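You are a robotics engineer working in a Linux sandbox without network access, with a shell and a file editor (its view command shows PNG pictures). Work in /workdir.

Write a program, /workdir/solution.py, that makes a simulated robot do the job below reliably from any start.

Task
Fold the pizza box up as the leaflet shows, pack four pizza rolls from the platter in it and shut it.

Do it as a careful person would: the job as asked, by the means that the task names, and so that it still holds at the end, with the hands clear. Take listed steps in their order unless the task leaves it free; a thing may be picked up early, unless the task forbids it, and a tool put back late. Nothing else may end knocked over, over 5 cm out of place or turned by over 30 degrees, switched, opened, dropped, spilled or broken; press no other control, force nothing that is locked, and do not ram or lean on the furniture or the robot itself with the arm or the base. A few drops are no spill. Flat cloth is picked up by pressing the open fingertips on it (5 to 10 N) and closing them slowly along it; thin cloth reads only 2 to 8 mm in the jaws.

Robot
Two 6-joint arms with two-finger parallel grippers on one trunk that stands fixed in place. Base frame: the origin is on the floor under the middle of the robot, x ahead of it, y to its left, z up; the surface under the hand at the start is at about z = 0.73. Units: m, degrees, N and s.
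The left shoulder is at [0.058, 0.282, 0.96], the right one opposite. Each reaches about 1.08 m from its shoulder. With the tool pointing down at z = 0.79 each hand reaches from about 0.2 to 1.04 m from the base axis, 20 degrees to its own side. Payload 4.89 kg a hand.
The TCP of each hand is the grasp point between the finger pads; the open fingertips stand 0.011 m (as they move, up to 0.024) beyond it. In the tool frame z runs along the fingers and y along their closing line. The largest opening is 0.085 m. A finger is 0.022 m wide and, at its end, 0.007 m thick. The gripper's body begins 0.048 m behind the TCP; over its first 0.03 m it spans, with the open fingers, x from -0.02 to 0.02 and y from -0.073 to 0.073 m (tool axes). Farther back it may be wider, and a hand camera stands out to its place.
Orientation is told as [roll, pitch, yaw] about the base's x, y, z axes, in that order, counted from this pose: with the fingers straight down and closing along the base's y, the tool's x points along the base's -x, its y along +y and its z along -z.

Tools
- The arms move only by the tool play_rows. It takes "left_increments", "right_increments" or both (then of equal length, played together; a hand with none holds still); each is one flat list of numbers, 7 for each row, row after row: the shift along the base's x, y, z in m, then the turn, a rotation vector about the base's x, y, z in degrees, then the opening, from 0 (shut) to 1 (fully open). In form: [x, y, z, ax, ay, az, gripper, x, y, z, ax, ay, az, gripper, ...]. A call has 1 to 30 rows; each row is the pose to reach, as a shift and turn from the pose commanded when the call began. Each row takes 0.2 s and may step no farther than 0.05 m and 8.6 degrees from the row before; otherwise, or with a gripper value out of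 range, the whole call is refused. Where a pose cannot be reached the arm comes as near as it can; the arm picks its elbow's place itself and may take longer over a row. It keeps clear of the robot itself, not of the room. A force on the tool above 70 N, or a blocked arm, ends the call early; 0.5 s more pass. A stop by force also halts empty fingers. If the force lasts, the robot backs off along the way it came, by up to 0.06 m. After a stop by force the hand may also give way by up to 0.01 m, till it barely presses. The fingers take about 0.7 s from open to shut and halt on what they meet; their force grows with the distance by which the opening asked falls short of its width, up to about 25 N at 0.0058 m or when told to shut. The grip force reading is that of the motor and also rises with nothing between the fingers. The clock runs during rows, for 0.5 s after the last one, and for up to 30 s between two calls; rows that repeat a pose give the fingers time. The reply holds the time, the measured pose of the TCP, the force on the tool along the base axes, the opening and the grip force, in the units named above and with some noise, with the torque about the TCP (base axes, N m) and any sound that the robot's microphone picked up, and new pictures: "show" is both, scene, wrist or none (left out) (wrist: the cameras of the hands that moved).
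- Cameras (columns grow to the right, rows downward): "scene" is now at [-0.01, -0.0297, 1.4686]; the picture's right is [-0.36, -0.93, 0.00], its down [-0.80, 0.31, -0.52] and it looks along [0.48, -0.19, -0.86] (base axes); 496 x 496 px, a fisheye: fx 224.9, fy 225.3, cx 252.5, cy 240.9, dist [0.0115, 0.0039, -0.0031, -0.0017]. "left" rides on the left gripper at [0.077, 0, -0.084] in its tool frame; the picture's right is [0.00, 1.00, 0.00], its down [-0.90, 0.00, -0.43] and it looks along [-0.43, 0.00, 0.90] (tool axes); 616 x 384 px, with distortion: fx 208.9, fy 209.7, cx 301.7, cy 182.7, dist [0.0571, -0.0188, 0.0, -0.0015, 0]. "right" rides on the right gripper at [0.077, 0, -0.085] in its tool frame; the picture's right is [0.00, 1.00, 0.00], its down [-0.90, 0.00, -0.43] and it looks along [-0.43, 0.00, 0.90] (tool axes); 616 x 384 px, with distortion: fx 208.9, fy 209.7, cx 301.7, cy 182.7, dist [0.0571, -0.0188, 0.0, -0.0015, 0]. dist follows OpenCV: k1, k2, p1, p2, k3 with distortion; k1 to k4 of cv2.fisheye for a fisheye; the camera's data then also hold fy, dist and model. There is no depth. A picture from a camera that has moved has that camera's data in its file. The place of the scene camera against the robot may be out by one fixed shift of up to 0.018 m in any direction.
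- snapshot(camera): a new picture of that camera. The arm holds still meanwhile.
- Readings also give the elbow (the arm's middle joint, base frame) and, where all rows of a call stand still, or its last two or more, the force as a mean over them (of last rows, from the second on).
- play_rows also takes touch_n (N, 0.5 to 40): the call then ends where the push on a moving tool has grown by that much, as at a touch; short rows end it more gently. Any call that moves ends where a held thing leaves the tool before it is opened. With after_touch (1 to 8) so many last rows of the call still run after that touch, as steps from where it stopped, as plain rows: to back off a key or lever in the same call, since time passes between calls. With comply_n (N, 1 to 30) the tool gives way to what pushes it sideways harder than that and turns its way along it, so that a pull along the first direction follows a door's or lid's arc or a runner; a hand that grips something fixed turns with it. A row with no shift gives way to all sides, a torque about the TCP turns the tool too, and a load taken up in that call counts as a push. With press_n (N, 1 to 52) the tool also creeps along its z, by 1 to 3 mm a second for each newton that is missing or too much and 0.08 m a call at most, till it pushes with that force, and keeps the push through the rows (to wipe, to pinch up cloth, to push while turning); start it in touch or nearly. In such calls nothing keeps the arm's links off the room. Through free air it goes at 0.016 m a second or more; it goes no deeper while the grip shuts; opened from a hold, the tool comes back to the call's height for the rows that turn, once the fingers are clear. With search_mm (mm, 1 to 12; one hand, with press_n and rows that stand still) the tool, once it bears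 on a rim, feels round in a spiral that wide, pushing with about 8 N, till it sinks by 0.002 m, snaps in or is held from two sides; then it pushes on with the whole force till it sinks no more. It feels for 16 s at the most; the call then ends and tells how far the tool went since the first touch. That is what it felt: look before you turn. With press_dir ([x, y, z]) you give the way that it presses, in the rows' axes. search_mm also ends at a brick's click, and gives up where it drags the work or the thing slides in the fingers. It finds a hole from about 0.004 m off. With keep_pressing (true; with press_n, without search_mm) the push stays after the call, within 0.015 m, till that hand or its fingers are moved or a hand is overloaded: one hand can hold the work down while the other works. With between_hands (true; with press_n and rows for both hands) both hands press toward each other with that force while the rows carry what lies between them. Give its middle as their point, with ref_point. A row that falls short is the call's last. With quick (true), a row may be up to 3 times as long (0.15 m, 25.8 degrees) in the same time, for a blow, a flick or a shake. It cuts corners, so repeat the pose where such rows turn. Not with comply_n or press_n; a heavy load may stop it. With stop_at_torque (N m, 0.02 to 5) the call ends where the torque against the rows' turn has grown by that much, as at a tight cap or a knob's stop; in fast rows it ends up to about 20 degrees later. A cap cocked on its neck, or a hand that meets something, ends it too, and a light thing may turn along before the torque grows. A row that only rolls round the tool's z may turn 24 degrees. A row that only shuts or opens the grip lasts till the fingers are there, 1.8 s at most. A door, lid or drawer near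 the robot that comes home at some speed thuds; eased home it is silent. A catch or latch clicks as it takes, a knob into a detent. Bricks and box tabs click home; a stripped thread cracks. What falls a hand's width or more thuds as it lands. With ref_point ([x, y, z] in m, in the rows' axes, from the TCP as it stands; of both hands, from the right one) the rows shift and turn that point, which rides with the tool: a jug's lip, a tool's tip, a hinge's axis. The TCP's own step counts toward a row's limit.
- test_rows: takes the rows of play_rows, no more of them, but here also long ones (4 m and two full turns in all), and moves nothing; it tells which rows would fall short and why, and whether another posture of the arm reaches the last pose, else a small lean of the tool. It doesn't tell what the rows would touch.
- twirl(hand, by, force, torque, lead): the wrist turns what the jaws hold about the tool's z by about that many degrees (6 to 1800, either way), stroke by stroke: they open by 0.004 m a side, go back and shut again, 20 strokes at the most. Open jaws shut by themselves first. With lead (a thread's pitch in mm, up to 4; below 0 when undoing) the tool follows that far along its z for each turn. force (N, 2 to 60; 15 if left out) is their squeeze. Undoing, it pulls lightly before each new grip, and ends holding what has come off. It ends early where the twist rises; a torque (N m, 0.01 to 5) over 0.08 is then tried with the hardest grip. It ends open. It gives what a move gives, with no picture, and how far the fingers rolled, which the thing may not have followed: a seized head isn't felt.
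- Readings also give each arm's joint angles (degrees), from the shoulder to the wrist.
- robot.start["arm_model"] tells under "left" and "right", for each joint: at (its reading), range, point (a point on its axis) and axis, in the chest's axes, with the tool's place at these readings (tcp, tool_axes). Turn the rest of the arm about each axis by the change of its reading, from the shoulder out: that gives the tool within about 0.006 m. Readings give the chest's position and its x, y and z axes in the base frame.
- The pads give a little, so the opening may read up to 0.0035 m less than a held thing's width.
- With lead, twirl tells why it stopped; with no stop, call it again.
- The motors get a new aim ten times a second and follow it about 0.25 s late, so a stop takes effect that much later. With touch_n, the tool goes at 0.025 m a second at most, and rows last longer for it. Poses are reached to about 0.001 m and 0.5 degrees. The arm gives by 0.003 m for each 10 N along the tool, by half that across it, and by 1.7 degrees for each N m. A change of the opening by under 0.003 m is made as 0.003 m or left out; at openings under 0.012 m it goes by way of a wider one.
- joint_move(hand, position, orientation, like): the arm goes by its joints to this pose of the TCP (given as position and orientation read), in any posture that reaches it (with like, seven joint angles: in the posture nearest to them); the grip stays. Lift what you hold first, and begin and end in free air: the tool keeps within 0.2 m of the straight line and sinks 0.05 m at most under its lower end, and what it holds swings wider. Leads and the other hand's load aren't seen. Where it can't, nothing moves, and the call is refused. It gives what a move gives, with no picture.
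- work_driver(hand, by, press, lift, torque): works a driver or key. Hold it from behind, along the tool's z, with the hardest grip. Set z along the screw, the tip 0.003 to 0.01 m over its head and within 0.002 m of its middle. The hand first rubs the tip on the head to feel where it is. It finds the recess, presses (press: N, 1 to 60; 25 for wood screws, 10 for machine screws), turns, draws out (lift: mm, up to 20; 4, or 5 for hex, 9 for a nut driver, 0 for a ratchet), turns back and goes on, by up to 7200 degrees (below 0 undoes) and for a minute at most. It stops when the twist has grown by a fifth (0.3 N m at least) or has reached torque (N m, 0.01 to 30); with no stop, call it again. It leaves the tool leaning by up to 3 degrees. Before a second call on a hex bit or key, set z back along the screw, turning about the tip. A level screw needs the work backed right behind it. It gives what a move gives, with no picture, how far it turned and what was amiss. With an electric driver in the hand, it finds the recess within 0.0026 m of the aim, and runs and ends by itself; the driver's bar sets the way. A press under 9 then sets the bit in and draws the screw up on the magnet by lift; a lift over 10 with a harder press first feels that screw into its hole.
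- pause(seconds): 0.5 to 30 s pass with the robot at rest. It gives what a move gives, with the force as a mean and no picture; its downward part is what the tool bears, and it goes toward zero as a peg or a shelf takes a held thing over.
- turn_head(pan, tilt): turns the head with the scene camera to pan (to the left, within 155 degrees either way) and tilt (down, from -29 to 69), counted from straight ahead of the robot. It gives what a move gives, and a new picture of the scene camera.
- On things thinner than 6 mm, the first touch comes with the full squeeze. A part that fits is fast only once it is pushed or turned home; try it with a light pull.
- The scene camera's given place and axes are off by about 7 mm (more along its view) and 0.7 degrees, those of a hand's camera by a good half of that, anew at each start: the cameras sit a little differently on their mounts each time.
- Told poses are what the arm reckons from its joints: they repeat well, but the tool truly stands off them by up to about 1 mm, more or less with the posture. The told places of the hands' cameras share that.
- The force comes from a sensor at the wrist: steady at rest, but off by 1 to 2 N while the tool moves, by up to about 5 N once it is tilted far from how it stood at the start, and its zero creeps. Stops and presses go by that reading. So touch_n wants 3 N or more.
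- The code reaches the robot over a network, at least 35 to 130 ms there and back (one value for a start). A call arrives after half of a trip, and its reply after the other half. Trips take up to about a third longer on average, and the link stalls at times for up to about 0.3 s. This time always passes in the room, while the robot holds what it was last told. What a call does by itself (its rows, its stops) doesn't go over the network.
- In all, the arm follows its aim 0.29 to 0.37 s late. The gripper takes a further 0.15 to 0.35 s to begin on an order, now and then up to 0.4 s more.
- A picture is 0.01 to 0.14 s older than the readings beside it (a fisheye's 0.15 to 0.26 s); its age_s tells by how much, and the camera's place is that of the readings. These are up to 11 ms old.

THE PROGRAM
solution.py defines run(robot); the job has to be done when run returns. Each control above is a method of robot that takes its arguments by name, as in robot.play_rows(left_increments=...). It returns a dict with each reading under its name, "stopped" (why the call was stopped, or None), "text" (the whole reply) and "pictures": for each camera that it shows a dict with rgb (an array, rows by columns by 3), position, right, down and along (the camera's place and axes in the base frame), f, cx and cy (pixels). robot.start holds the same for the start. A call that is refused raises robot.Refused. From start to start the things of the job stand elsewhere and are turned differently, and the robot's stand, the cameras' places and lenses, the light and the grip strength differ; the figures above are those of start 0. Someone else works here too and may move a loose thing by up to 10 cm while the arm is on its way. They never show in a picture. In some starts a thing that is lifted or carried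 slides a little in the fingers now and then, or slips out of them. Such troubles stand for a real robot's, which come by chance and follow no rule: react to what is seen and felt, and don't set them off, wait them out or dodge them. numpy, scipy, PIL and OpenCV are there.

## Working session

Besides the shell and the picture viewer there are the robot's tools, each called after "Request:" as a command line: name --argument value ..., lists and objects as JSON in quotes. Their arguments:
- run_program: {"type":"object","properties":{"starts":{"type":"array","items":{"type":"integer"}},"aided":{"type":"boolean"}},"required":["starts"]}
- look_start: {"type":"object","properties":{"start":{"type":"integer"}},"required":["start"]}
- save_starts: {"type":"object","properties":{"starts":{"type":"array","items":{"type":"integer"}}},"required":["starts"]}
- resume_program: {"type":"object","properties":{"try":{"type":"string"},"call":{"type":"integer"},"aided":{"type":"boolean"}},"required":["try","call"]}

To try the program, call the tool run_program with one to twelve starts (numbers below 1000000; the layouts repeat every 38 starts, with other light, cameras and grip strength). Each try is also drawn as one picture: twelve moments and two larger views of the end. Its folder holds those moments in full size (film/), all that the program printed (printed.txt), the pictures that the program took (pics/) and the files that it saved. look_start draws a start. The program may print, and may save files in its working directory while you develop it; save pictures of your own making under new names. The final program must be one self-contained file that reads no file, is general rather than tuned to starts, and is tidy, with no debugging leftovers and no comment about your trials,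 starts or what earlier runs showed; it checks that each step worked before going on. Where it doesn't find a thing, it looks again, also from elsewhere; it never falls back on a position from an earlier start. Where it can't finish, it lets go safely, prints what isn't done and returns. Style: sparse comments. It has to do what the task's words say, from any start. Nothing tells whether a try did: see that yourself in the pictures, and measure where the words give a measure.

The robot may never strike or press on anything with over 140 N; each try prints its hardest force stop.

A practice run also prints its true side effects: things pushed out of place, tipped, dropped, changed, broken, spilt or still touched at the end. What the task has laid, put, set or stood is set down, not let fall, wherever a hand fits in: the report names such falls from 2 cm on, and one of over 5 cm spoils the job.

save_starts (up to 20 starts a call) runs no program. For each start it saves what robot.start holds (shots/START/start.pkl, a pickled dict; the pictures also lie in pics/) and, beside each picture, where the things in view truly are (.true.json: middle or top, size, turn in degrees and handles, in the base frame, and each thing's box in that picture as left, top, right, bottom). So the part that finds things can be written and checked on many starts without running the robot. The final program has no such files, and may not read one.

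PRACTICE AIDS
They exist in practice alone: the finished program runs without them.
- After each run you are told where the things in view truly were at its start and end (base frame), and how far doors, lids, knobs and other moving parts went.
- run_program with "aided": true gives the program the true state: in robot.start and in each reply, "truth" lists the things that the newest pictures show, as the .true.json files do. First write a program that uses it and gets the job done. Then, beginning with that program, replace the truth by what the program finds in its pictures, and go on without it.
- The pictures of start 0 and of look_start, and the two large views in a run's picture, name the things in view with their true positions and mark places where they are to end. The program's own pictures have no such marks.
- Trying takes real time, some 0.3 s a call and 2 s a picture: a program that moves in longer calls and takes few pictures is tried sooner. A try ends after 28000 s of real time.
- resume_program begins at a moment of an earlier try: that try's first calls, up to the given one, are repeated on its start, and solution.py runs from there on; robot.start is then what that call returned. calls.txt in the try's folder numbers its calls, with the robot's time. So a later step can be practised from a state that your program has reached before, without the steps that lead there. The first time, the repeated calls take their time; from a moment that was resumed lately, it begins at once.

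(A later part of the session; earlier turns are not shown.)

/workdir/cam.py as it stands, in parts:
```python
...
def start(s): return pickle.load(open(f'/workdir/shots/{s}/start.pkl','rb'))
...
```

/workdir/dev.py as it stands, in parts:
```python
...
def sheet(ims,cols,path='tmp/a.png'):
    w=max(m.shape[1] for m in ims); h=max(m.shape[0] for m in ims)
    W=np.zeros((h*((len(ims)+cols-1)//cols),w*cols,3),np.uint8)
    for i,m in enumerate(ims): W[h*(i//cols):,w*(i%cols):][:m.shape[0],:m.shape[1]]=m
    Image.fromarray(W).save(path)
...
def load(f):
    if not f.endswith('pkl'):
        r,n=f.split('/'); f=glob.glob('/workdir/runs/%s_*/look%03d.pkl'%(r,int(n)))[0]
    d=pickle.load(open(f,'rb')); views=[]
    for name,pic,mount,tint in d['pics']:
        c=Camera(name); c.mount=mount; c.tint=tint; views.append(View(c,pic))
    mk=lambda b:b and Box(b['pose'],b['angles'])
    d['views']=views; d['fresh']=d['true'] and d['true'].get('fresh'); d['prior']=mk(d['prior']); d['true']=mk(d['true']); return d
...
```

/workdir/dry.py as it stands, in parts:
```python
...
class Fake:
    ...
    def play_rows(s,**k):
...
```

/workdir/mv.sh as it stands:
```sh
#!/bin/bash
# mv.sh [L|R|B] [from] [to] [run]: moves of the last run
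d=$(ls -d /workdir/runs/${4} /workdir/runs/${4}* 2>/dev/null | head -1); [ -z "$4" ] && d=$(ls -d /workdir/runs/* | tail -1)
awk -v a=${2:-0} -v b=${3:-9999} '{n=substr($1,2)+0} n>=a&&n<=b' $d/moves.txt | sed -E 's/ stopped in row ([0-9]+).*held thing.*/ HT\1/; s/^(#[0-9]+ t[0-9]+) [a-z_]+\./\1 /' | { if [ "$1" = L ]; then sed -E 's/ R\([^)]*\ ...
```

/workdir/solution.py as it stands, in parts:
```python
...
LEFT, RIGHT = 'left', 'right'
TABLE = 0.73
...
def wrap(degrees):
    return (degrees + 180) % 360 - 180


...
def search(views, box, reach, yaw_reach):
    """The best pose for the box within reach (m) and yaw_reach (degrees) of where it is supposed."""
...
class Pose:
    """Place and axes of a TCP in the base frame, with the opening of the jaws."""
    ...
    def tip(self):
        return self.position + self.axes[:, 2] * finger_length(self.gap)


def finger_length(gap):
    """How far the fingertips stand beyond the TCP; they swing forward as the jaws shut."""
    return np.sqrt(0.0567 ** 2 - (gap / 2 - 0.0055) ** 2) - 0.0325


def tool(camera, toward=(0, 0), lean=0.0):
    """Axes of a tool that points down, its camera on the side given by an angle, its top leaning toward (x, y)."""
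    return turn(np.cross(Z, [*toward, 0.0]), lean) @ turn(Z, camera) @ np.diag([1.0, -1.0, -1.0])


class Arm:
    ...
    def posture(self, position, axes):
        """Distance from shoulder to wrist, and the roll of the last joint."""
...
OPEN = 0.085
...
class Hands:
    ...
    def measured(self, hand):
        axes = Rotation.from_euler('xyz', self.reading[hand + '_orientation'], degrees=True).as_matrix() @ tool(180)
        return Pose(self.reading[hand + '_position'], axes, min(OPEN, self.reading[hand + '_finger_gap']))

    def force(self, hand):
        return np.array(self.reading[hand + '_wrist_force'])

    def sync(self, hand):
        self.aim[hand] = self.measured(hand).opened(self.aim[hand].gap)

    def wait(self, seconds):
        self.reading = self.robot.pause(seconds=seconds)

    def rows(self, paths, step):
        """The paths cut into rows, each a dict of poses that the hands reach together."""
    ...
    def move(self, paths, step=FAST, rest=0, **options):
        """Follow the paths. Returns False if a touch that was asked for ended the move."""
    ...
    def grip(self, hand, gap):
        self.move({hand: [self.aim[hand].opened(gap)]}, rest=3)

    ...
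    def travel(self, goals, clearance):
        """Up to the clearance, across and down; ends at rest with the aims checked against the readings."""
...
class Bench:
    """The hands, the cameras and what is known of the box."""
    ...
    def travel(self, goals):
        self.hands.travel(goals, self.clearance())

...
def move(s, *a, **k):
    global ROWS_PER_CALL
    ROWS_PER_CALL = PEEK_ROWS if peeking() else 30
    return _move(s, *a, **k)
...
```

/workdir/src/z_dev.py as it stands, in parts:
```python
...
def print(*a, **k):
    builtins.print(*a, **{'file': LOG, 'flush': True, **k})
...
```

```bash
cd /workdir && sed -i 's#^d=.*#d=$(ls -d /workdir/runs/${4} /workdir/runs/${4}* 2>/dev/null | head -1); [ -z "$4" ] \&\& d=$(ls -d /workdir/runs/* | tail -1)#' mv.sh && cat mv.sh | sed -n 3p; ls -d runs/049_start2 && awk '{n=substr($1,2)+0} n>=228&&n<=279' runs/049_start2/moves.txt | sed -E 's/ R\([^)]*\) F\([^)]*\) g[0-9.]+//' | grep -E "take_roll|put_roll" | cut -c1-190; grep -h "   up" runs/02[7-9]_start25/printed.txt | cut -c1-50
```

```text
d=$(ls -d /workdir/runs/${4} /workdir/runs/${4}* 2>/dev/null | head -1); [ -z "$4" ] && d=$(ls -d /workdir/runs/* | tail -1)
runs/049_start2
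#228 t474 pack_rolls.take_roll L(-57.5 -326.0 41.0) F(0.1 0.2 0.2) g72.4
#229 t476 pack_rolls.take_roll L(-57.5 -326.1 18.9) F(-0.1 -0.1 0.3) g72.4
#230 t478 take_roll.grip L(-57.5 -326.3 14.0) F(-0.2 -0.2 3.2) g47.1
#231 t484 pack_rolls.put_roll L(-32.7 35.9 82.1) F(0.4 -0.2 -0.5) g46.7
#232 t485 pack_rolls.put_roll L(-33.1 36.0 26.8) F(-0.0 -0.1 -0.4) g46.7
#233 t487 pack_rolls.put_roll L(-33.0 35.9 12.6) F(-0.3 -0.3 0.8) g46.7 stopped in row 3 (left hand): the force on the tool changed by as much as was asked; the c
#234 t488 put_roll.grip L(-33.0 35.9 15.5) F(-0.0 0.2 0.2) g60.4
#235 t490 put_roll.back_off L(-32.7 35.9 85.1) F(-0.4 0.0 -1.0) g60.4
#239 t497 take_roll.travel L(-61.3 -409.5 93.4) F(0.1 0.2 -0.5) g72.4
#241 t499 take_roll.travel L(-60.8 -411.4 94.5) F(0.2 -0.1 -0.2) g72.4
#243 t500 pack_rolls.take_roll L(-60.3 -410.2 41.8) F(0.1 -0.4 0.1) g72.4
#244 t502 pack_rolls.take_roll L(-60.9 -410.5 19.3) F(-0.2 0.7 0.5) g72.4
#245 t504 take_roll.grip L(-61.0 -410.4 14.4) F(-0.5 0.1 2.8) g47.1
#246 t509 pack_rolls.put_roll L(32.9 36.5 82.7) F(0.2 0.4 -0.2) g46.7
#247 t510 pack_rolls.put_roll L(32.8 36.4 27.4) F(-0.2 0.3 0.0) g46.7
#248 t512 pack_rolls.put_roll L(32.8 36.5 13.6) F(-0.3 0.2 0.8) g46.7 stopped in row 3 (left hand): the force on the tool changed by as much as was asked; the c
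#249 t514 put_roll.grip L(32.8 36.5 16.5) F(0.1 0.3 0.3) g60.4
#250 t516 put_roll.back_off L(33.3 36.3 86.5) F(0.2 -0.2 -0.3) g60.4
#254 t522 take_roll.travel L(-134.5 -324.4 93.8) F(-0.4 0.2 0.0) g72.4
#256 t525 take_roll.travel L(-135.8 -319.2 94.5) F(-0.1 -0.2 0.0) g72.4
#258 t526 pack_rolls.take_roll L(-142.1 -321.5 42.2) F(-0.0 0.2 0.0) g72.4
#259 t528 pack_rolls.take_roll L(-145.3 -322.4 20.0) F(0.2 -0.3 0.8) g72.4
#260 t530 take_roll.grip L(-146.1 -322.7 14.3) F(0.0 0.1 2.9) g46.7
#261 t534 pack_rolls.put_roll L(-32.5 -30.4 82.0) F(-0.2 -0.2 -0.7) g46.4
#262 t536 put_roll.grip L(-32.5 -30.4 85.0) F(-0.2 -0.0 0.0) g60.4
#263 t538 put_roll.back_off L(-32.3 -30.1 155.0) F(-0.0 0.4 -0.7) g60.4
#267 t545 take_roll.travel L(-132.9 -409.3 92.8) F(0.1 0.3 0.0) g72.4
#269 t546 pack_rolls.take_roll L(-147.2 -405.5 42.6) F(-0.3 -0.4 0.2) g72.4
#270 t548 pack_rolls.take_roll L(-152.2 -405.3 21.0) F(-0.4 0.0 0.4) g72.4
#271 t550 take_roll.grip L(-153.6 -404.8 15.6) F(-0.2 -0.1 3.0) g46.7
#272 t555 pack_rolls.put_roll L(32.6 -30.4 82.5) F(-0.3 -0.1 -0.4) g46.7
#273 t556 pack_rolls.put_roll L(32.5 -30.4 33.1) F(-0.2 0.3 0.0) g46.7
#274 t558 pack_rolls.put_roll L(32.5 -30.4 18.3) F(-0.1 -0.4 0.4) g46.7
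#275 t560 put_roll.grip L(32.4 -30.4 21.1) F(0.1 -0.1 0.4) g60.4
#276 t562 put_roll.back_off L(33.2 -30.2 90.9) F(-0.2 0.3 -0.6) g60.4
   up 0.0568 0.1 [-0.16, 0.06, 0.14] [{'name': 'pi
   up 0.0536 0.1 [-0.7, -0.33, -0.19] [{'name': 'p
   up 0.0528 0.2 [-0.13, 0.17, -0.15] [{'name': 'p
   up 0.052 0.2 [-0.15, -0.03, -0.36] [{'name': 'p
   up 0.0508 0.9 [-0.1, 0.17, -0.71] [{'name': 'pi
   up 0.0496 2.0 [-0.02, 0.13, -0.47] [{'name': 'p
```

```bash
cd /workdir && python3 - <<'E'
from dev import *
ims=[]
for r,n in ((22,238),(22,254),(22,268),(2,257),(31,310),(31,337)):
    fs=sorted(glob.glob('runs/049_start%d/roll*.pkl'%r)); f=min(fs,key=lambda f:abs(int(f[-7:-4])-n))
    d=pickle.load(open(f,'rb')); print(f,d['who']); ims.append(cv2.resize(d['pics'][0][1]['rgb'][::-1,::-1][60:300,190:430],None,fx=2,fy=2,interpolation=cv2.INTER_CUBIC))
sheet(ims,3)
E
sed -n '/^\[14\]/,/^\[15\]/p' runs/049_start22/log.txt | grep -v "BW=\|stopped" | cut -c1-110 | head -16
```

```text
runs/049_start22/roll238.pkl take_roll
runs/049_start22/roll254.pkl take_roll
runs/049_start22/roll268.pkl take_roll
runs/049_start2/roll257.pkl take_roll
runs/049_start31/roll310.pkl take_roll
runs/049_start31/roll337.pkl take_roll
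[14] #229 t470 pack the rolls [   0.461    0.074 -180.261]
  #232 t472 free_spots 167/176 err -0.2 -0.4 -0.2 0.1s
  #232 t472 free_spots
  #234 t477 look_for_rolls (-21 -546)e1 (-21 -628)e1 (-115 -631)e2 (-113 -547)e1
  #236 t479 take_roll (-21 -546)e1 (-113 -631)e1 (-113 -547)e1 (-21 -628)e1
  #238 t481 take_roll (-113 -631)e1 (-21 -546)e1 (-113 -547)e1 (-21 -628)e1
  #248 t499 free_spots 168/177 err -0.2 -0.6 -0.2 0.1s
  #248 t499 free_spots
  #250 t503 look_for_rolls (-20 -628)e1 (-21 -544)e1 (-114 -631)e2 (-113 -547)e1
  #252 t506 take_roll (-114 -631)e2 (-23 -546)e2 (-113 -547)e1 (-20 -628)e1
  #254 t507 take_roll (-112 -631)e1 (-113 -547)e1 (-23 -546)e2 (-20 -628)e1
  #262 t521 free_spots 164/173 err -0.3 -0.5 -0.3 0.1s
  #262 t521 free_spots
  #264 t525 look_for_rolls (-20 -628)e1 (-114 -631)e2 (-22 -548)e2 (-112 -547)e1
  #266 t528 take_roll (-112 -631)e1 (-112 -547)e1 (-22 -546)e1 (-20 -628)e1
  #268 t529 take_roll (-112 -631)e1 (-112 -547)e1 (-22 -546)e1 (-20 -628)e1
```

View /workdir/tmp/a.png

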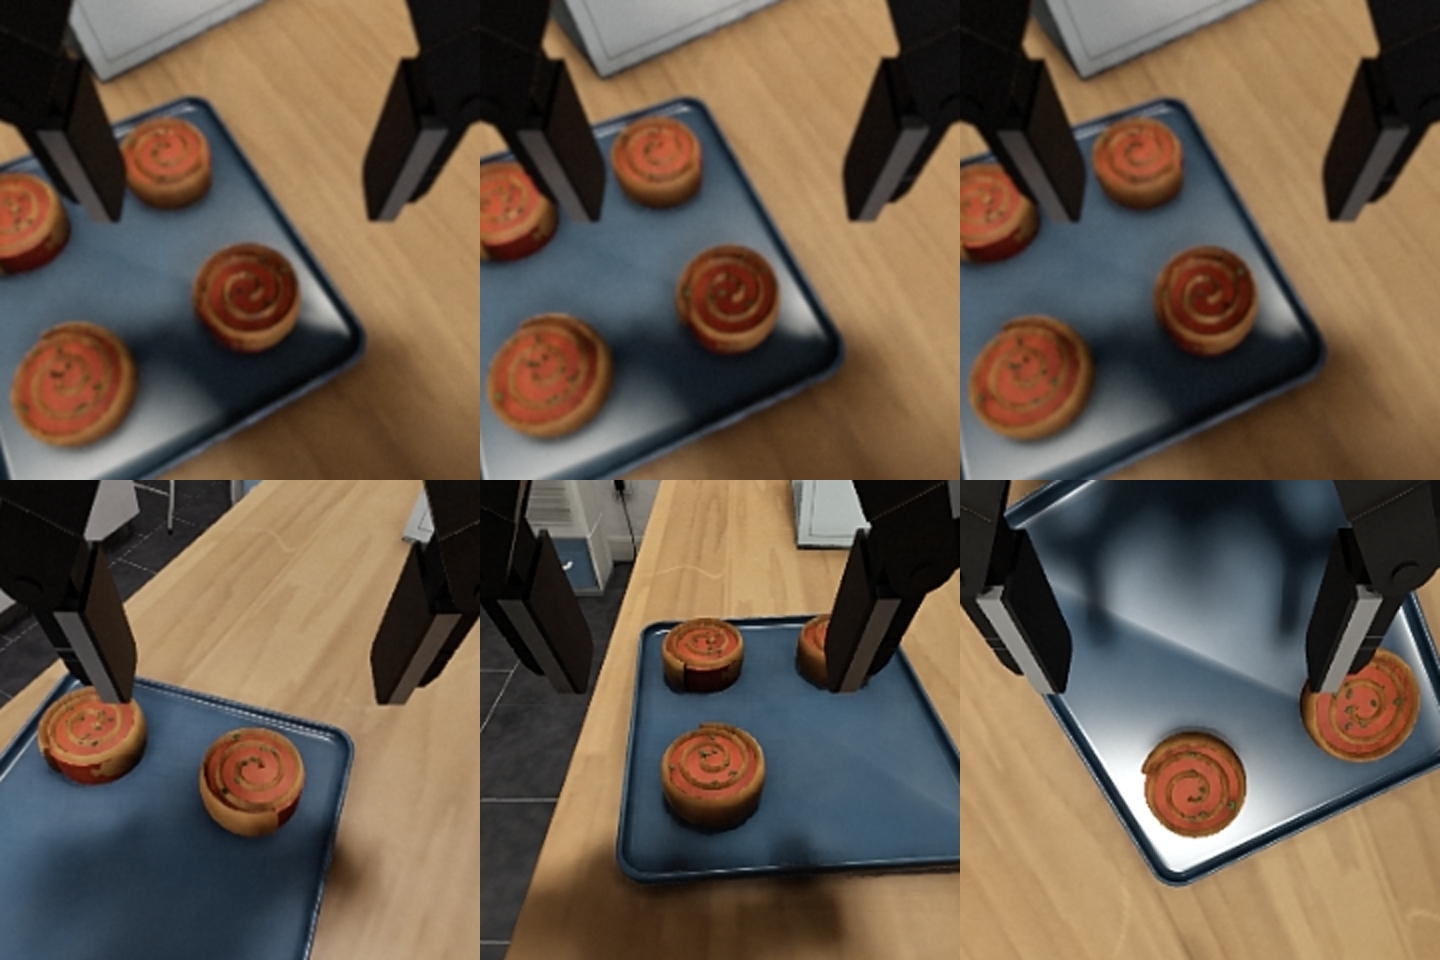

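```bash
cd /workdir
cat > exp2.py <<'E'

def run(robot):
    b=Bench(robot); H=b.hands; out=open('log.txt','w'); P=lambda *a: print(*a,file=out,flush=True)
    T={}
    def rolls():
        r=robot.snapshot(camera=LEFT); return [t for t in r['truth'] if t['name']=='pizza roll']
    def raw(rows,**k):
        a=H.aim[LEFT]; inc=[float(v) for p in rows for v in (*(p.position-a.position),*Rotation.from_matrix(p.axes@a.axes.T).as_rotvec(True),p.gap/OPEN)]
        H.reading=robot.play_rows(left_increments=inc,**k); H.aim[LEFT]=rows[-1]
        if H.reading['stopped']: H.sync(LEFT)
        return st()+(' HT%s'%re.search(r'row (\d+)',H.reading['stopped'])[1] if H.reading['stopped'] else '')
    st=lambda: 'g%.1f f%.1f z%.1f'%(H.reading['left_finger_gap']*1e3,H.reading['left_finger_force'],H.force(LEFT)[2])
    def rel(c):
        t=min(rolls(),key=lambda t:np.linalg.norm(np.array(t['centre'])-c)); m=H.measured(LEFT); d=(np.array(t['centre'])-m.tip())*1e3
        return t,'(%.0f %.0f %.0f y%.0f t%.0f)'%(d@m.axes[:,0],d@m.axes[:,1],d[2],wrap(t['yaw']-np.degrees(np.arctan2(m.axes[1,1],m.axes[0,1]))),t['tilt'])
    allr=[t for t in robot.start['truth'] if t['name']=='pizza roll']
    c=np.array(min(allr,key=lambda t:np.hypot(t['centre'][0]-.06,t['centre'][1]-.42))['centre'])
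    mid=np.mean([t['centre'] for t in allr],0); cam0=np.degrees(np.arctan2(*(c-mid)[1::-1]))
    if abs(H.arms[LEFT].posture(c,tool(cam0))[1])>100: cam0+=180
    def pose(z,gap,cam,off=0): 
        ax=tool(cam); return Pose(np.array([c[0],c[1],TABLE+z+finger_length(.0455)])+off*ax[:,0],ax,gap)
    H.travel({LEFT:pose(.1,.072,cam0)},.2)
    for i,(z,gap,off,slow) in enumerate([(.013,.0455,0,0)]*3+[(.008,.0455,0,0)]*2+[(.013,.0455,.003,0),(.013,.0455,-.003,0),(.008,.0455,.003,0),(.008,.0455,-.003,0)]+[(.013,.0455,0,1)]*2+[(.008,.0475,0,0)]*2+[(.008,.0455,0,1)]*2):
        cam=cam0-15
        H.travel({LEFT:pose(.06,.072,cam)},.06); t,_=rel(c); c=np.array(t['centre'])
        H.move({LEFT:[pose(.035,.072,cam,off),pose(z,.072,cam,off)]},.012,rest=1)
        a=''
        if slow: a=raw([pose(z,.058,cam,off)]*2)+' | '+raw([pose(z,.052,cam,off)]*2)+' | '
        a+=raw([pose(z,gap,cam,off)]*4)+' '+rel(c)[1]
        H.wait(.5); a+=' | '+st()
        a+=' | up '+raw([pose(z+.02*k,gap,cam,off) for k in (1,2,2)])+' '+rel(c)[1]
        H.move({LEFT:[pose(z+.04,gap,cam+30,off),pose(z+.04,gap,cam-30,off),pose(z+.04,gap,cam+30,off)]},.035,rest=1); a+=' | turn '+st()+' '+rel(c)[1]
        H.move({LEFT:[pose(z,gap,cam+30,off)]},.012,rest=1); H.grip(LEFT,.072)
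        P(z,gap,off,a)
E
cat src/[a-y]_*.py exp2.py > solution.py
```

```text
(no output)
```

Request:
run_program --starts '[22,5]' --aided true

```text
start 22: the program ran to its end; ended at 293 s after 189 calls; force stops 0; side effects: pizza roll was let fall 4 cm into its place; picture: runs/050_start22/film.png
truly, at the start (base frame, m): pizza box middle [0.557, 0.33, 0.731], turned -179.0 degrees; pizza roll middle [0.576, 0.702, 0.745], turned -130.0 degrees; pizza box inside top [0.557, 0.328, 0.733], turned -179.0 degrees; pizza roll middle [0.484, 0.702, 0.745], turned 90.0 degrees; pizza roll middle [0.576, 0.618, 0.745], turned -60.0 degrees; pizza roll middle [0.484, 0.618, 0.745], turned 160.0 degrees; pizza box lid middle [0.561, 0.101, 0.731], turned to 0.0 degrees (shut 90.0, open 0.0); pizza box lid flap middle [0.563, -0.007, 0.731], turned to 0.0 degrees (shut 90.0, open 0.0); pizza box right lid wing middle [0.459, 0.096, 0.731], turned to 0.0 degrees (shut 90.0, open 0.0); pizza box left lid wing middle [0.663, 0.099, 0.731], turned to 0.0 degrees (shut 90.0, open 0.0); pizza box back wall middle [0.559, 0.213, 0.731], turned to -0.0 degrees (shut 90.0, open 0.0); pizza box right back ear middle [0.447, 0.211, 0.731], turned to 0.0 degrees (shut 90.0, open 0.0); pizza box left back ear middle [0.671, 0.215, 0.731], turned to 0.0 degrees (shut 90.0, open 0.0); platter middle [0.53, 0.66, 0.735], turned -90.0 degrees; pizza box inner wall middle [0.554, 0.504, 0.731], turned to 0.0 degrees (shut 90.0, open 0.0); pizza box wall top middle [0.555, 0.476, 0.731], turned to -0.0 degrees (shut 90.0, open 0.0)
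truly, at the end (base frame, m): pizza box middle [0.557, 0.33, 0.731], turned -179.0 degrees; pizza roll middle [0.486, 0.619, 0.745], turned 124.0 degrees; pizza box inside top [0.557, 0.328, 0.733], turned -179.0 degrees; pizza roll middle [0.484, 0.702, 0.745], turned 90.0 degrees; pizza roll middle [0.576, 0.618, 0.745], turned -60.0 degrees; pizza roll middle [0.576, 0.702, 0.745], turned -130.0 degrees; platter middle [0.53, 0.66, 0.735], turned -90.0 degrees; pizza box inner wall middle [0.554, 0.504, 0.731], turned to 0.0 degrees (shut 90.0, open 0.0); pizza box wall top middle [0.555, 0.476, 0.731], turned to -0.0 degrees (shut 90.0, open 0.0); pizza box right front ear middle [0.443, 0.445, 0.731], turned to -0.0 degrees (shut 90.0, open 0.0); pizza box front wall middle [0.555, 0.447, 0.731], turned to -0.0 degrees (shut 90.0, open 0.0); pizza box left front ear middle [0.667, 0.449, 0.731], turned to -0.0 degrees (shut 90.0, open 0.0); pizza box lid middle [0.561, 0.101, 0.731], turned to 0.0 degrees (shut 90.0, open 0.0); pizza box lid flap middle [0.563, -0.007, 0.731], turned to 0.0 degrees (shut 90.0, open 0.0); pizza box right lid wing middle [0.459, 0.096, 0.731], turned to 0.0 degrees (shut 90.0, open 0.0); pizza box left lid wing middle [0.663, 0.099, 0.731], turned to 0.0 degrees (shut 90.0, open 0.0)
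truly, parts that move: pizza box lid turns from 90 (shut) to 0 (open) degrees: 0 at the start, 0 to 0 on the way, 0 at the end; pizza box lid flap turns from 90 (shut) to 0 (open) degrees: 0 at the start, 0 to 0 on the way, 0 at the end; pizza box right lid wing turns from 90 (shut) to 0 (open) degrees: 0 at the start, 0 to 0 on the way, 0 at the end; pizza box left lid wing turns from 90 (shut) to 0 (open) degrees: 0 at the start, 0 to 0 on the way, 0 at the end; pizza box back wall turns from 90 (shut) to 0 (open) degrees: -0 at the start, -0 to -0 on the way, -0 at the end; pizza box right back ear turns from 90 (shut) to 0 (open) degrees: 0 at the start, 0 to 0 on the way, 0 at the end; pizza box left back ear turns from 90 (shut) to 0 (open) degrees: 0 at the start, 0 to 0 on the way, 0 at the end; pizza box inner wall turns from 90 (shut) to 0 (open) degrees: 0 at the start, 0 to 0 on the way, 0 at the end

start 5: the program ran to its end; ended at 297 s after 190 calls; force stops 0; side effects: pizza roll broken; pizza roll was let fall 4 cm into its place; picture: runs/050_start5/film.png
truly, at the start (base frame, m): pizza box middle [0.491, 0.242, 0.731], turned -170.0 degrees; pizza roll middle [0.56, 0.665, 0.745], turned 23.0 degrees; pizza box inside top [0.491, 0.241, 0.733], turned -170.0 degrees; pizza roll middle [0.466, 0.583, 0.745], turned 173.0 degrees; pizza roll middle [0.477, 0.675, 0.745], turned -47.0 degrees; pizza roll middle [0.549, 0.573, 0.745], turned -117.0 degrees; pizza box back wall middle [0.51, 0.127, 0.731], turned to -0.0 degrees (shut 90.0, open 0.0); pizza box lid middle [0.529, 0.016, 0.731], turned to 0.0 degrees (shut 90.0, open 0.0); pizza box right back ear middle [0.4, 0.109, 0.731], turned to 0.0 degrees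 (shut 90.0, open 0.0); pizza box right lid wing middle [0.429, -0.004, 0.731], turned to 0.0 degrees (shut 90.0, open 0.0); pizza box inner wall middle [0.462, 0.414, 0.731], turned to 0.0 degrees (shut 90.0, open 0.0); platter middle [0.513, 0.624, 0.735], turned -7.0 degrees; pizza box wall top middle [0.466, 0.386, 0.731], turned to -0.0 degrees (shut 90.0, open 0.0); pizza box front wall middle [0.471, 0.358, 0.731], turned to -0.0 degrees (shut 90.0, open 0.0); pizza box left front ear middle [0.582, 0.377, 0.731], turned to -0.0 degrees (shut 90.0, open 0.0); pizza box left lid wing middle [0.63, 0.03, 0.731], turned to 0.0 degrees (shut 90.0, open 0.0)
truly, at the end (base frame, m): pizza box middle [0.491, 0.242, 0.731], turned -170.0 degrees; pizza roll middle [0.458, 0.593, 0.742], turned -144.0 degrees; pizza box inside top [0.491, 0.241, 0.733], turned -170.0 degrees; pizza roll middle [0.549, 0.573, 0.745], turned -117.0 degrees; pizza roll middle [0.477, 0.675, 0.745], turned -47.0 degrees; pizza roll middle [0.56, 0.665, 0.745], turned 23.0 degrees; platter middle [0.513, 0.624, 0.735], turned -7.0 degrees; pizza box inner wall middle [0.462, 0.414, 0.731], turned to 0.0 degrees (shut 90.0, open 0.0); pizza box wall top middle [0.466, 0.386, 0.731], turned to -0.0 degrees (shut 90.0, open 0.0); pizza box front wall middle [0.471, 0.358, 0.731], turned to -0.0 degrees (shut 90.0, open 0.0); pizza box left front ear middle [0.582, 0.377, 0.731], turned to -0.0 degrees (shut 90.0, open 0.0); pizza box back wall middle [0.51, 0.127, 0.731], turned to -0.0 degrees (shut 90.0, open 0.0); pizza box lid middle [0.529, 0.016, 0.731], turned to 0.0 degrees (shut 90.0, open 0.0); pizza box right back ear middle [0.4, 0.109, 0.731], turned to 0.0 degrees (shut 90.0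, open 0.0); pizza box right lid wing middle [0.429, -0.004, 0.731], turned to 0.0 degrees (shut 90.0, open 0.0); pizza box right front ear middle [0.361, 0.34, 0.731], turned to -0.0 degrees (shut 90.0, open 0.0)
truly, parts that move: pizza box back wall turns from 90 (shut) to 0 (open) degrees: -0 at the start, -0 to -0 on the way, -0 at the end; pizza box lid turns from 90 (shut) to 0 (open) degrees: 0 at the start, 0 to 0 on the way, 0 at the end; pizza box right back ear turns from 90 (shut) to 0 (open) degrees: 0 at the start, 0 to 0 on the way, 0 at the end; pizza box right lid wing turns from 90 (shut) to 0 (open) degrees: 0 at the start, 0 to 0 on the way, 0 at the end; pizza box inner wall turns from 90 (shut) to 0 (open) degrees: 0 at the start, 0 to 0 on the way, 0 at the end; pizza box wall top turns from 90 (shut) to 0 (open) degrees: -0 at the start, -0 to -0 on the way, -0 at the end; pizza box front wall turns from 90 (shut) to 0 (open) degrees: -0 at the start, -0 to -0 on the way, -0 at the end; pizza box left front ear turns from 90 (shut) to 0 (open) degrees: -0 at the start, -0 to -0 on the way, -0 at the end
```

```bash
cd /workdir; cat runs/050_start22/log.txt; echo; cat runs/050_start5/log.txt
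```

```text
0.013 0.0455 0 g50.0 f9.3 z0.8 HT4 (-0 0 1 y42 t0) | g54.4 f0.2 z0.4 | up g45.6 f0.1 z-0.9 (-0 0 -38 y42 t0) | turn g45.6 f0.0 z-0.5 (0 0 -38 y13 t0)
0.013 0.0455 0 g46.8 f4.4 z3.7 (0 -0 1 y40 t0) | g46.8 f4.4 z3.5 | up g46.8 f3.7 z-0.5 (-0 -0 1 y40 t0) | turn g46.8 f4.3 z-1.3 (0 -0 1 y40 t0)
0.013 0.0455 0 g46.8 f5.0 z3.2 (-0 0 1 y71 t0) | g46.8 f5.3 z3.1 | up g46.4 f4.3 z-0.7 (0 0 1 y71 t0) | turn g46.4 f3.8 z-0.2 (-0 0 1 y71 t0)
0.008 0.0455 0 g46.8 f3.1 z1.9 (-1 -0 6 y100 t0) | g46.8 f3.4 z2.0 | up g46.8 f3.6 z-1.4 (-0 -0 7 y100 t0) | turn g46.8 f3.0 z-0.2 (-0 -0 6 y101 t0)
0.008 0.0455 0 g50.8 f11.8 z0.2 HT4 (-0 1 6 y130 t0) | g48.4 f0.1 z0.5 | up g45.6 f0.0 z-1.0 (-1 1 -33 y124 t0) | turn g45.6 f0.2 z-0.6 (-1 0 -33 y94 t0)
0.013 0.0455 0.003 g55.6 f0.1 z0.4 HT4 (-2 0 1 y124 t0) | g46.0 f2.3 z1.6 | up g46.0 f2.0 z-0.7 (-2 0 2 y124 t1) | turn g46.0 f2.0 z-0.4 (-3 -0 2 y124 t1)
0.013 0.0455 -0.003 g46.0 f7.8 z0.2 HT4 (3 0 2 y154 t0) | g48.8 f8.3 z-0.1 | up g44.8 f4.5 z-1.2 (3 0 1 y154 t0) | turn g44.8 f4.1 z-1.4 (2 0 1 y154 t0)
0.008 0.0455 0.003 g46.8 f2.9 z2.3 (-3 -0 5 y-175 t0) | g46.8 f2.5 z2.2 | up g46.8 f2.9 z-1.1 (-3 -0 5 y-175 t0) | turn g46.8 f2.8 z-1.6 (-3 -0 6 y-176 t0)
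0.008 0.0455 -0.003 g48.0 f4.4 z0.2 HT4 (2 1 6 y-147 t0) | g45.6 f3.3 z1.3 | up g45.6 f3.1 z-0.9 (3 -0 6 y-147 t0) | turn g45.6 f2.7 z-0.4 (2 0 6 y-146 t0)
0.013 0.0455 0 g58.4 f0.0 z0.0 | g52.4 f0.0 z0.1 | g42.4 f15.7 z1.6 HT4 (1 -0 2 y-117 t1) | g43.6 f18.4 z1.3 | up g46.0 f0.0 z-0.6 HT3 (1 1 -36 y-118 t0) | turn g46.0 f0.1 z-0.9 (-0 1 -38 y-147 t0)
0.013 0.0455 0 g58.0 f0.1 z-0.1 | g52.0 f0.1 z-0.3 | g44.8 f4.4 z2.2 (0 -0 1 y-116 t1) | g44.8 f5.1 z2.3 | up g44.4 f4.0 z-1.3 (-0 -0 1 y-116 t1) | turn g44.4 f3.8 z-0.3 (-1 -0 1 y-116 t1)
0.008 0.0475 0 g46.8 f2.9 z1.8 (-0 -0 7 y-86 t1) | g46.8 f2.1 z1.5 | up g46.4 f2.2 z-1.1 (-0 -0 6 y-86 t1) | turn g46.4 f2.1 z-1.5 (-1 0 6 y-87 t1)
0.008 0.0475 0 g48.0 f1.1 z0.6 (0 0 7 y-56 t0) | g48.0 f1.1 z0.7 | up g47.6 f0.3 z-1.1 (-0 0 7 y-56 t0) | turn g47.6 f1.0 z-0.6 (-0 0 7 y-56 t0)
0.008 0.0455 0 g57.6 f0.1 z-0.1 | g52.8 f0.1 z0.2 | g46.4 f0.7 z-0.1 HT4 (1 0 8 y-26 t0) | g46.8 f1.8 z-0.3 | up g46.8 f2.1 z-1.1 (1 0 8 y-27 t0) | turn g46.8 f1.5 z-1.3 (0 -0 8 y-26 t0)
0.008 0.0455 0 g58.4 f0.2 z-0.4 | g52.4 f0.1 z-0.1 | g47.2 f1.2 z-0.7 HT4 (-0 -0 7 y4 t0) | g40.8 f11.1 z1.4 | up g46.0 f0.0 z-0.9 (-1 -1 -33 y6 t0) | turn g46.0 f0.0 z-1.2 (-0 -1 -33 y-24 t0)

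0.013 0.0455 0 g46.4 f3.4 z2.4 (-0 0 1 y56 t0) | g46.4 f3.3 z2.2 | up g46.4 f3.5 z-0.9 (-0 0 2 y56 t0) | turn g46.4 f2.7 z-0.2 (-0 0 2 y56 t0)
0.013 0.0455 0 g46.4 f3.9 z0.8 (-1 0 1 y86 t0) | g46.4 f4.4 z1.0 | up g46.4 f3.7 z-0.9 (-2 0 1 y86 t0) | turn g46.4 f3.6 z-0.6 (-1 0 0 y86 t0)
0.013 0.0455 0 g46.4 f4.3 z4.0 (1 1 1 y115 t0) | g46.4 f5.1 z3.9 | up g46.0 f4.3 z-0.6 (1 1 1 y115 t0) | turn g46.0 f3.9 z0.0 (1 1 1 y115 t0)
0.008 0.0455 0 g46.8 f3.5 z0.6 (1 0 6 y146 t0) | g46.8 f3.4 z0.8 | up g46.8 f2.8 z-0.9 (1 1 7 y146 t0) | turn g46.8 f2.5 z0.0 (0 1 6 y146 t0)
0.008 0.0455 0 g46.8 f3.5 z3.0 (1 0 6 y176 t0) | g46.8 f4.3 z2.7 | up g46.8 f3.4 z-0.3 (1 0 6 y176 t0) | turn g46.8 f3.6 z-0.3 (0 -0 6 y176 t0)
0.013 0.0455 0.003 g46.8 f4.4 z3.5 (-3 1 1 y-154 t0) | g46.8 f3.9 z3.5 | up g46.4 f3.8 z-0.5 (-3 -0 1 y-154 t0) | turn g46.4 f3.6 z-0.4 (-3 0 1 y-154 t0)
0.013 0.0455 -0.003 g46.0 f3.8 z4.2 (3 0 1 y-124 t0) | g46.0 f4.2 z3.8 | up g46.0 f3.6 z-0.6 (3 1 2 y-124 t0) | turn g44.9 f0.1 z0.7 (3 2 -38 y-142 t0)
0.008 0.0455 0.003 g47.2 f4.2 z2.6 (-3 -2 5 y-112 t0) | g47.2 f4.2 z2.7 | up g46.8 f3.6 z-0.3 (-4 -3 6 y-112 t0) | turn g46.8 f3.4 z-0.3 (-4 -3 6 y-112 t0)
0.008 0.0455 -0.003 g46.8 f3.6 z2.8 (3 -1 5 y-81 t0) | g46.8 f3.8 z2.7 | up g46.8 f3.2 z-1.0 (3 -1 5 y-81 t0) | turn g46.8 f3.0 z-0.4 (3 -2 5 y-81 t0)
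0.013 0.0455 0 g58.5 f0.1 z0.5 | g52.6 f0.6 z0.7 | g44.9 f6.7 z3.2 (1 -1 -0 y-51 t0) | g44.9 f6.8 z3.3 | up g44.5 f6.0 z-0.1 (1 -2 1 y-51 t0) | turn g44.5 f6.3 z-0.4 (1 -2 1 y-51 t0)
0.013 0.0455 0 g58.1 f0.1 z0.9 | g52.3 f1.0 z1.4 | g46.4 f4.9 z3.5 (0 1 -0 y-21 t0) | g46.4 f4.5 z3.3 | up g46.4 f3.8 z0.2 (0 2 -0 y-21 t0) | turn g46.4 f4.8 z-0.2 (1 1 0 y-21 t0)
0.008 0.0475 0 g50.7 f0.3 z0.6 HT4 (-0 1 5 y11 t0) | g48.4 f2.3 z0.4 | up g48.0 f1.5 z-0.6 (-0 2 7 y11 t0) | turn g48.0 f1.8 z0.1 (-0 1 7 y12 t0)
0.008 0.0475 0 g47.6 f3.1 z1.6 (-0 2 5 y41 t0) | g47.6 f3.3 z1.4 | up g47.2 f2.3 z-0.5 (-1 3 5 y41 t0) | turn g47.2 f2.1 z0.0 (-1 3 6 y40 t0)
0.008 0.0455 0 g58.1 f0.1 z0.6 | g52.3 f0.0 z0.4 | g44.5 f6.6 z2.6 (1 4 5 y71 t0) | g44.5 f6.6 z2.7 | up g44.5 f6.1 z-0.3 (0 5 6 y71 t0) | turn g44.5 f6.0 z0.1 (0 4 6 y70 t0)
0.008 0.0455 0 g58.1 f0.1 z0.8 | g51.9 f0.9 z0.2 | g44.1 f6.5 z3.3 (1 3 5 y101 t0) | g44.1 f6.4 z3.4 | up g46.8 f0.0 z0.1 HT3 (1 1 -34 y100 t0) | turn g46.8 f0.0 z0.0 (0 3 -35 y70 t0)
```

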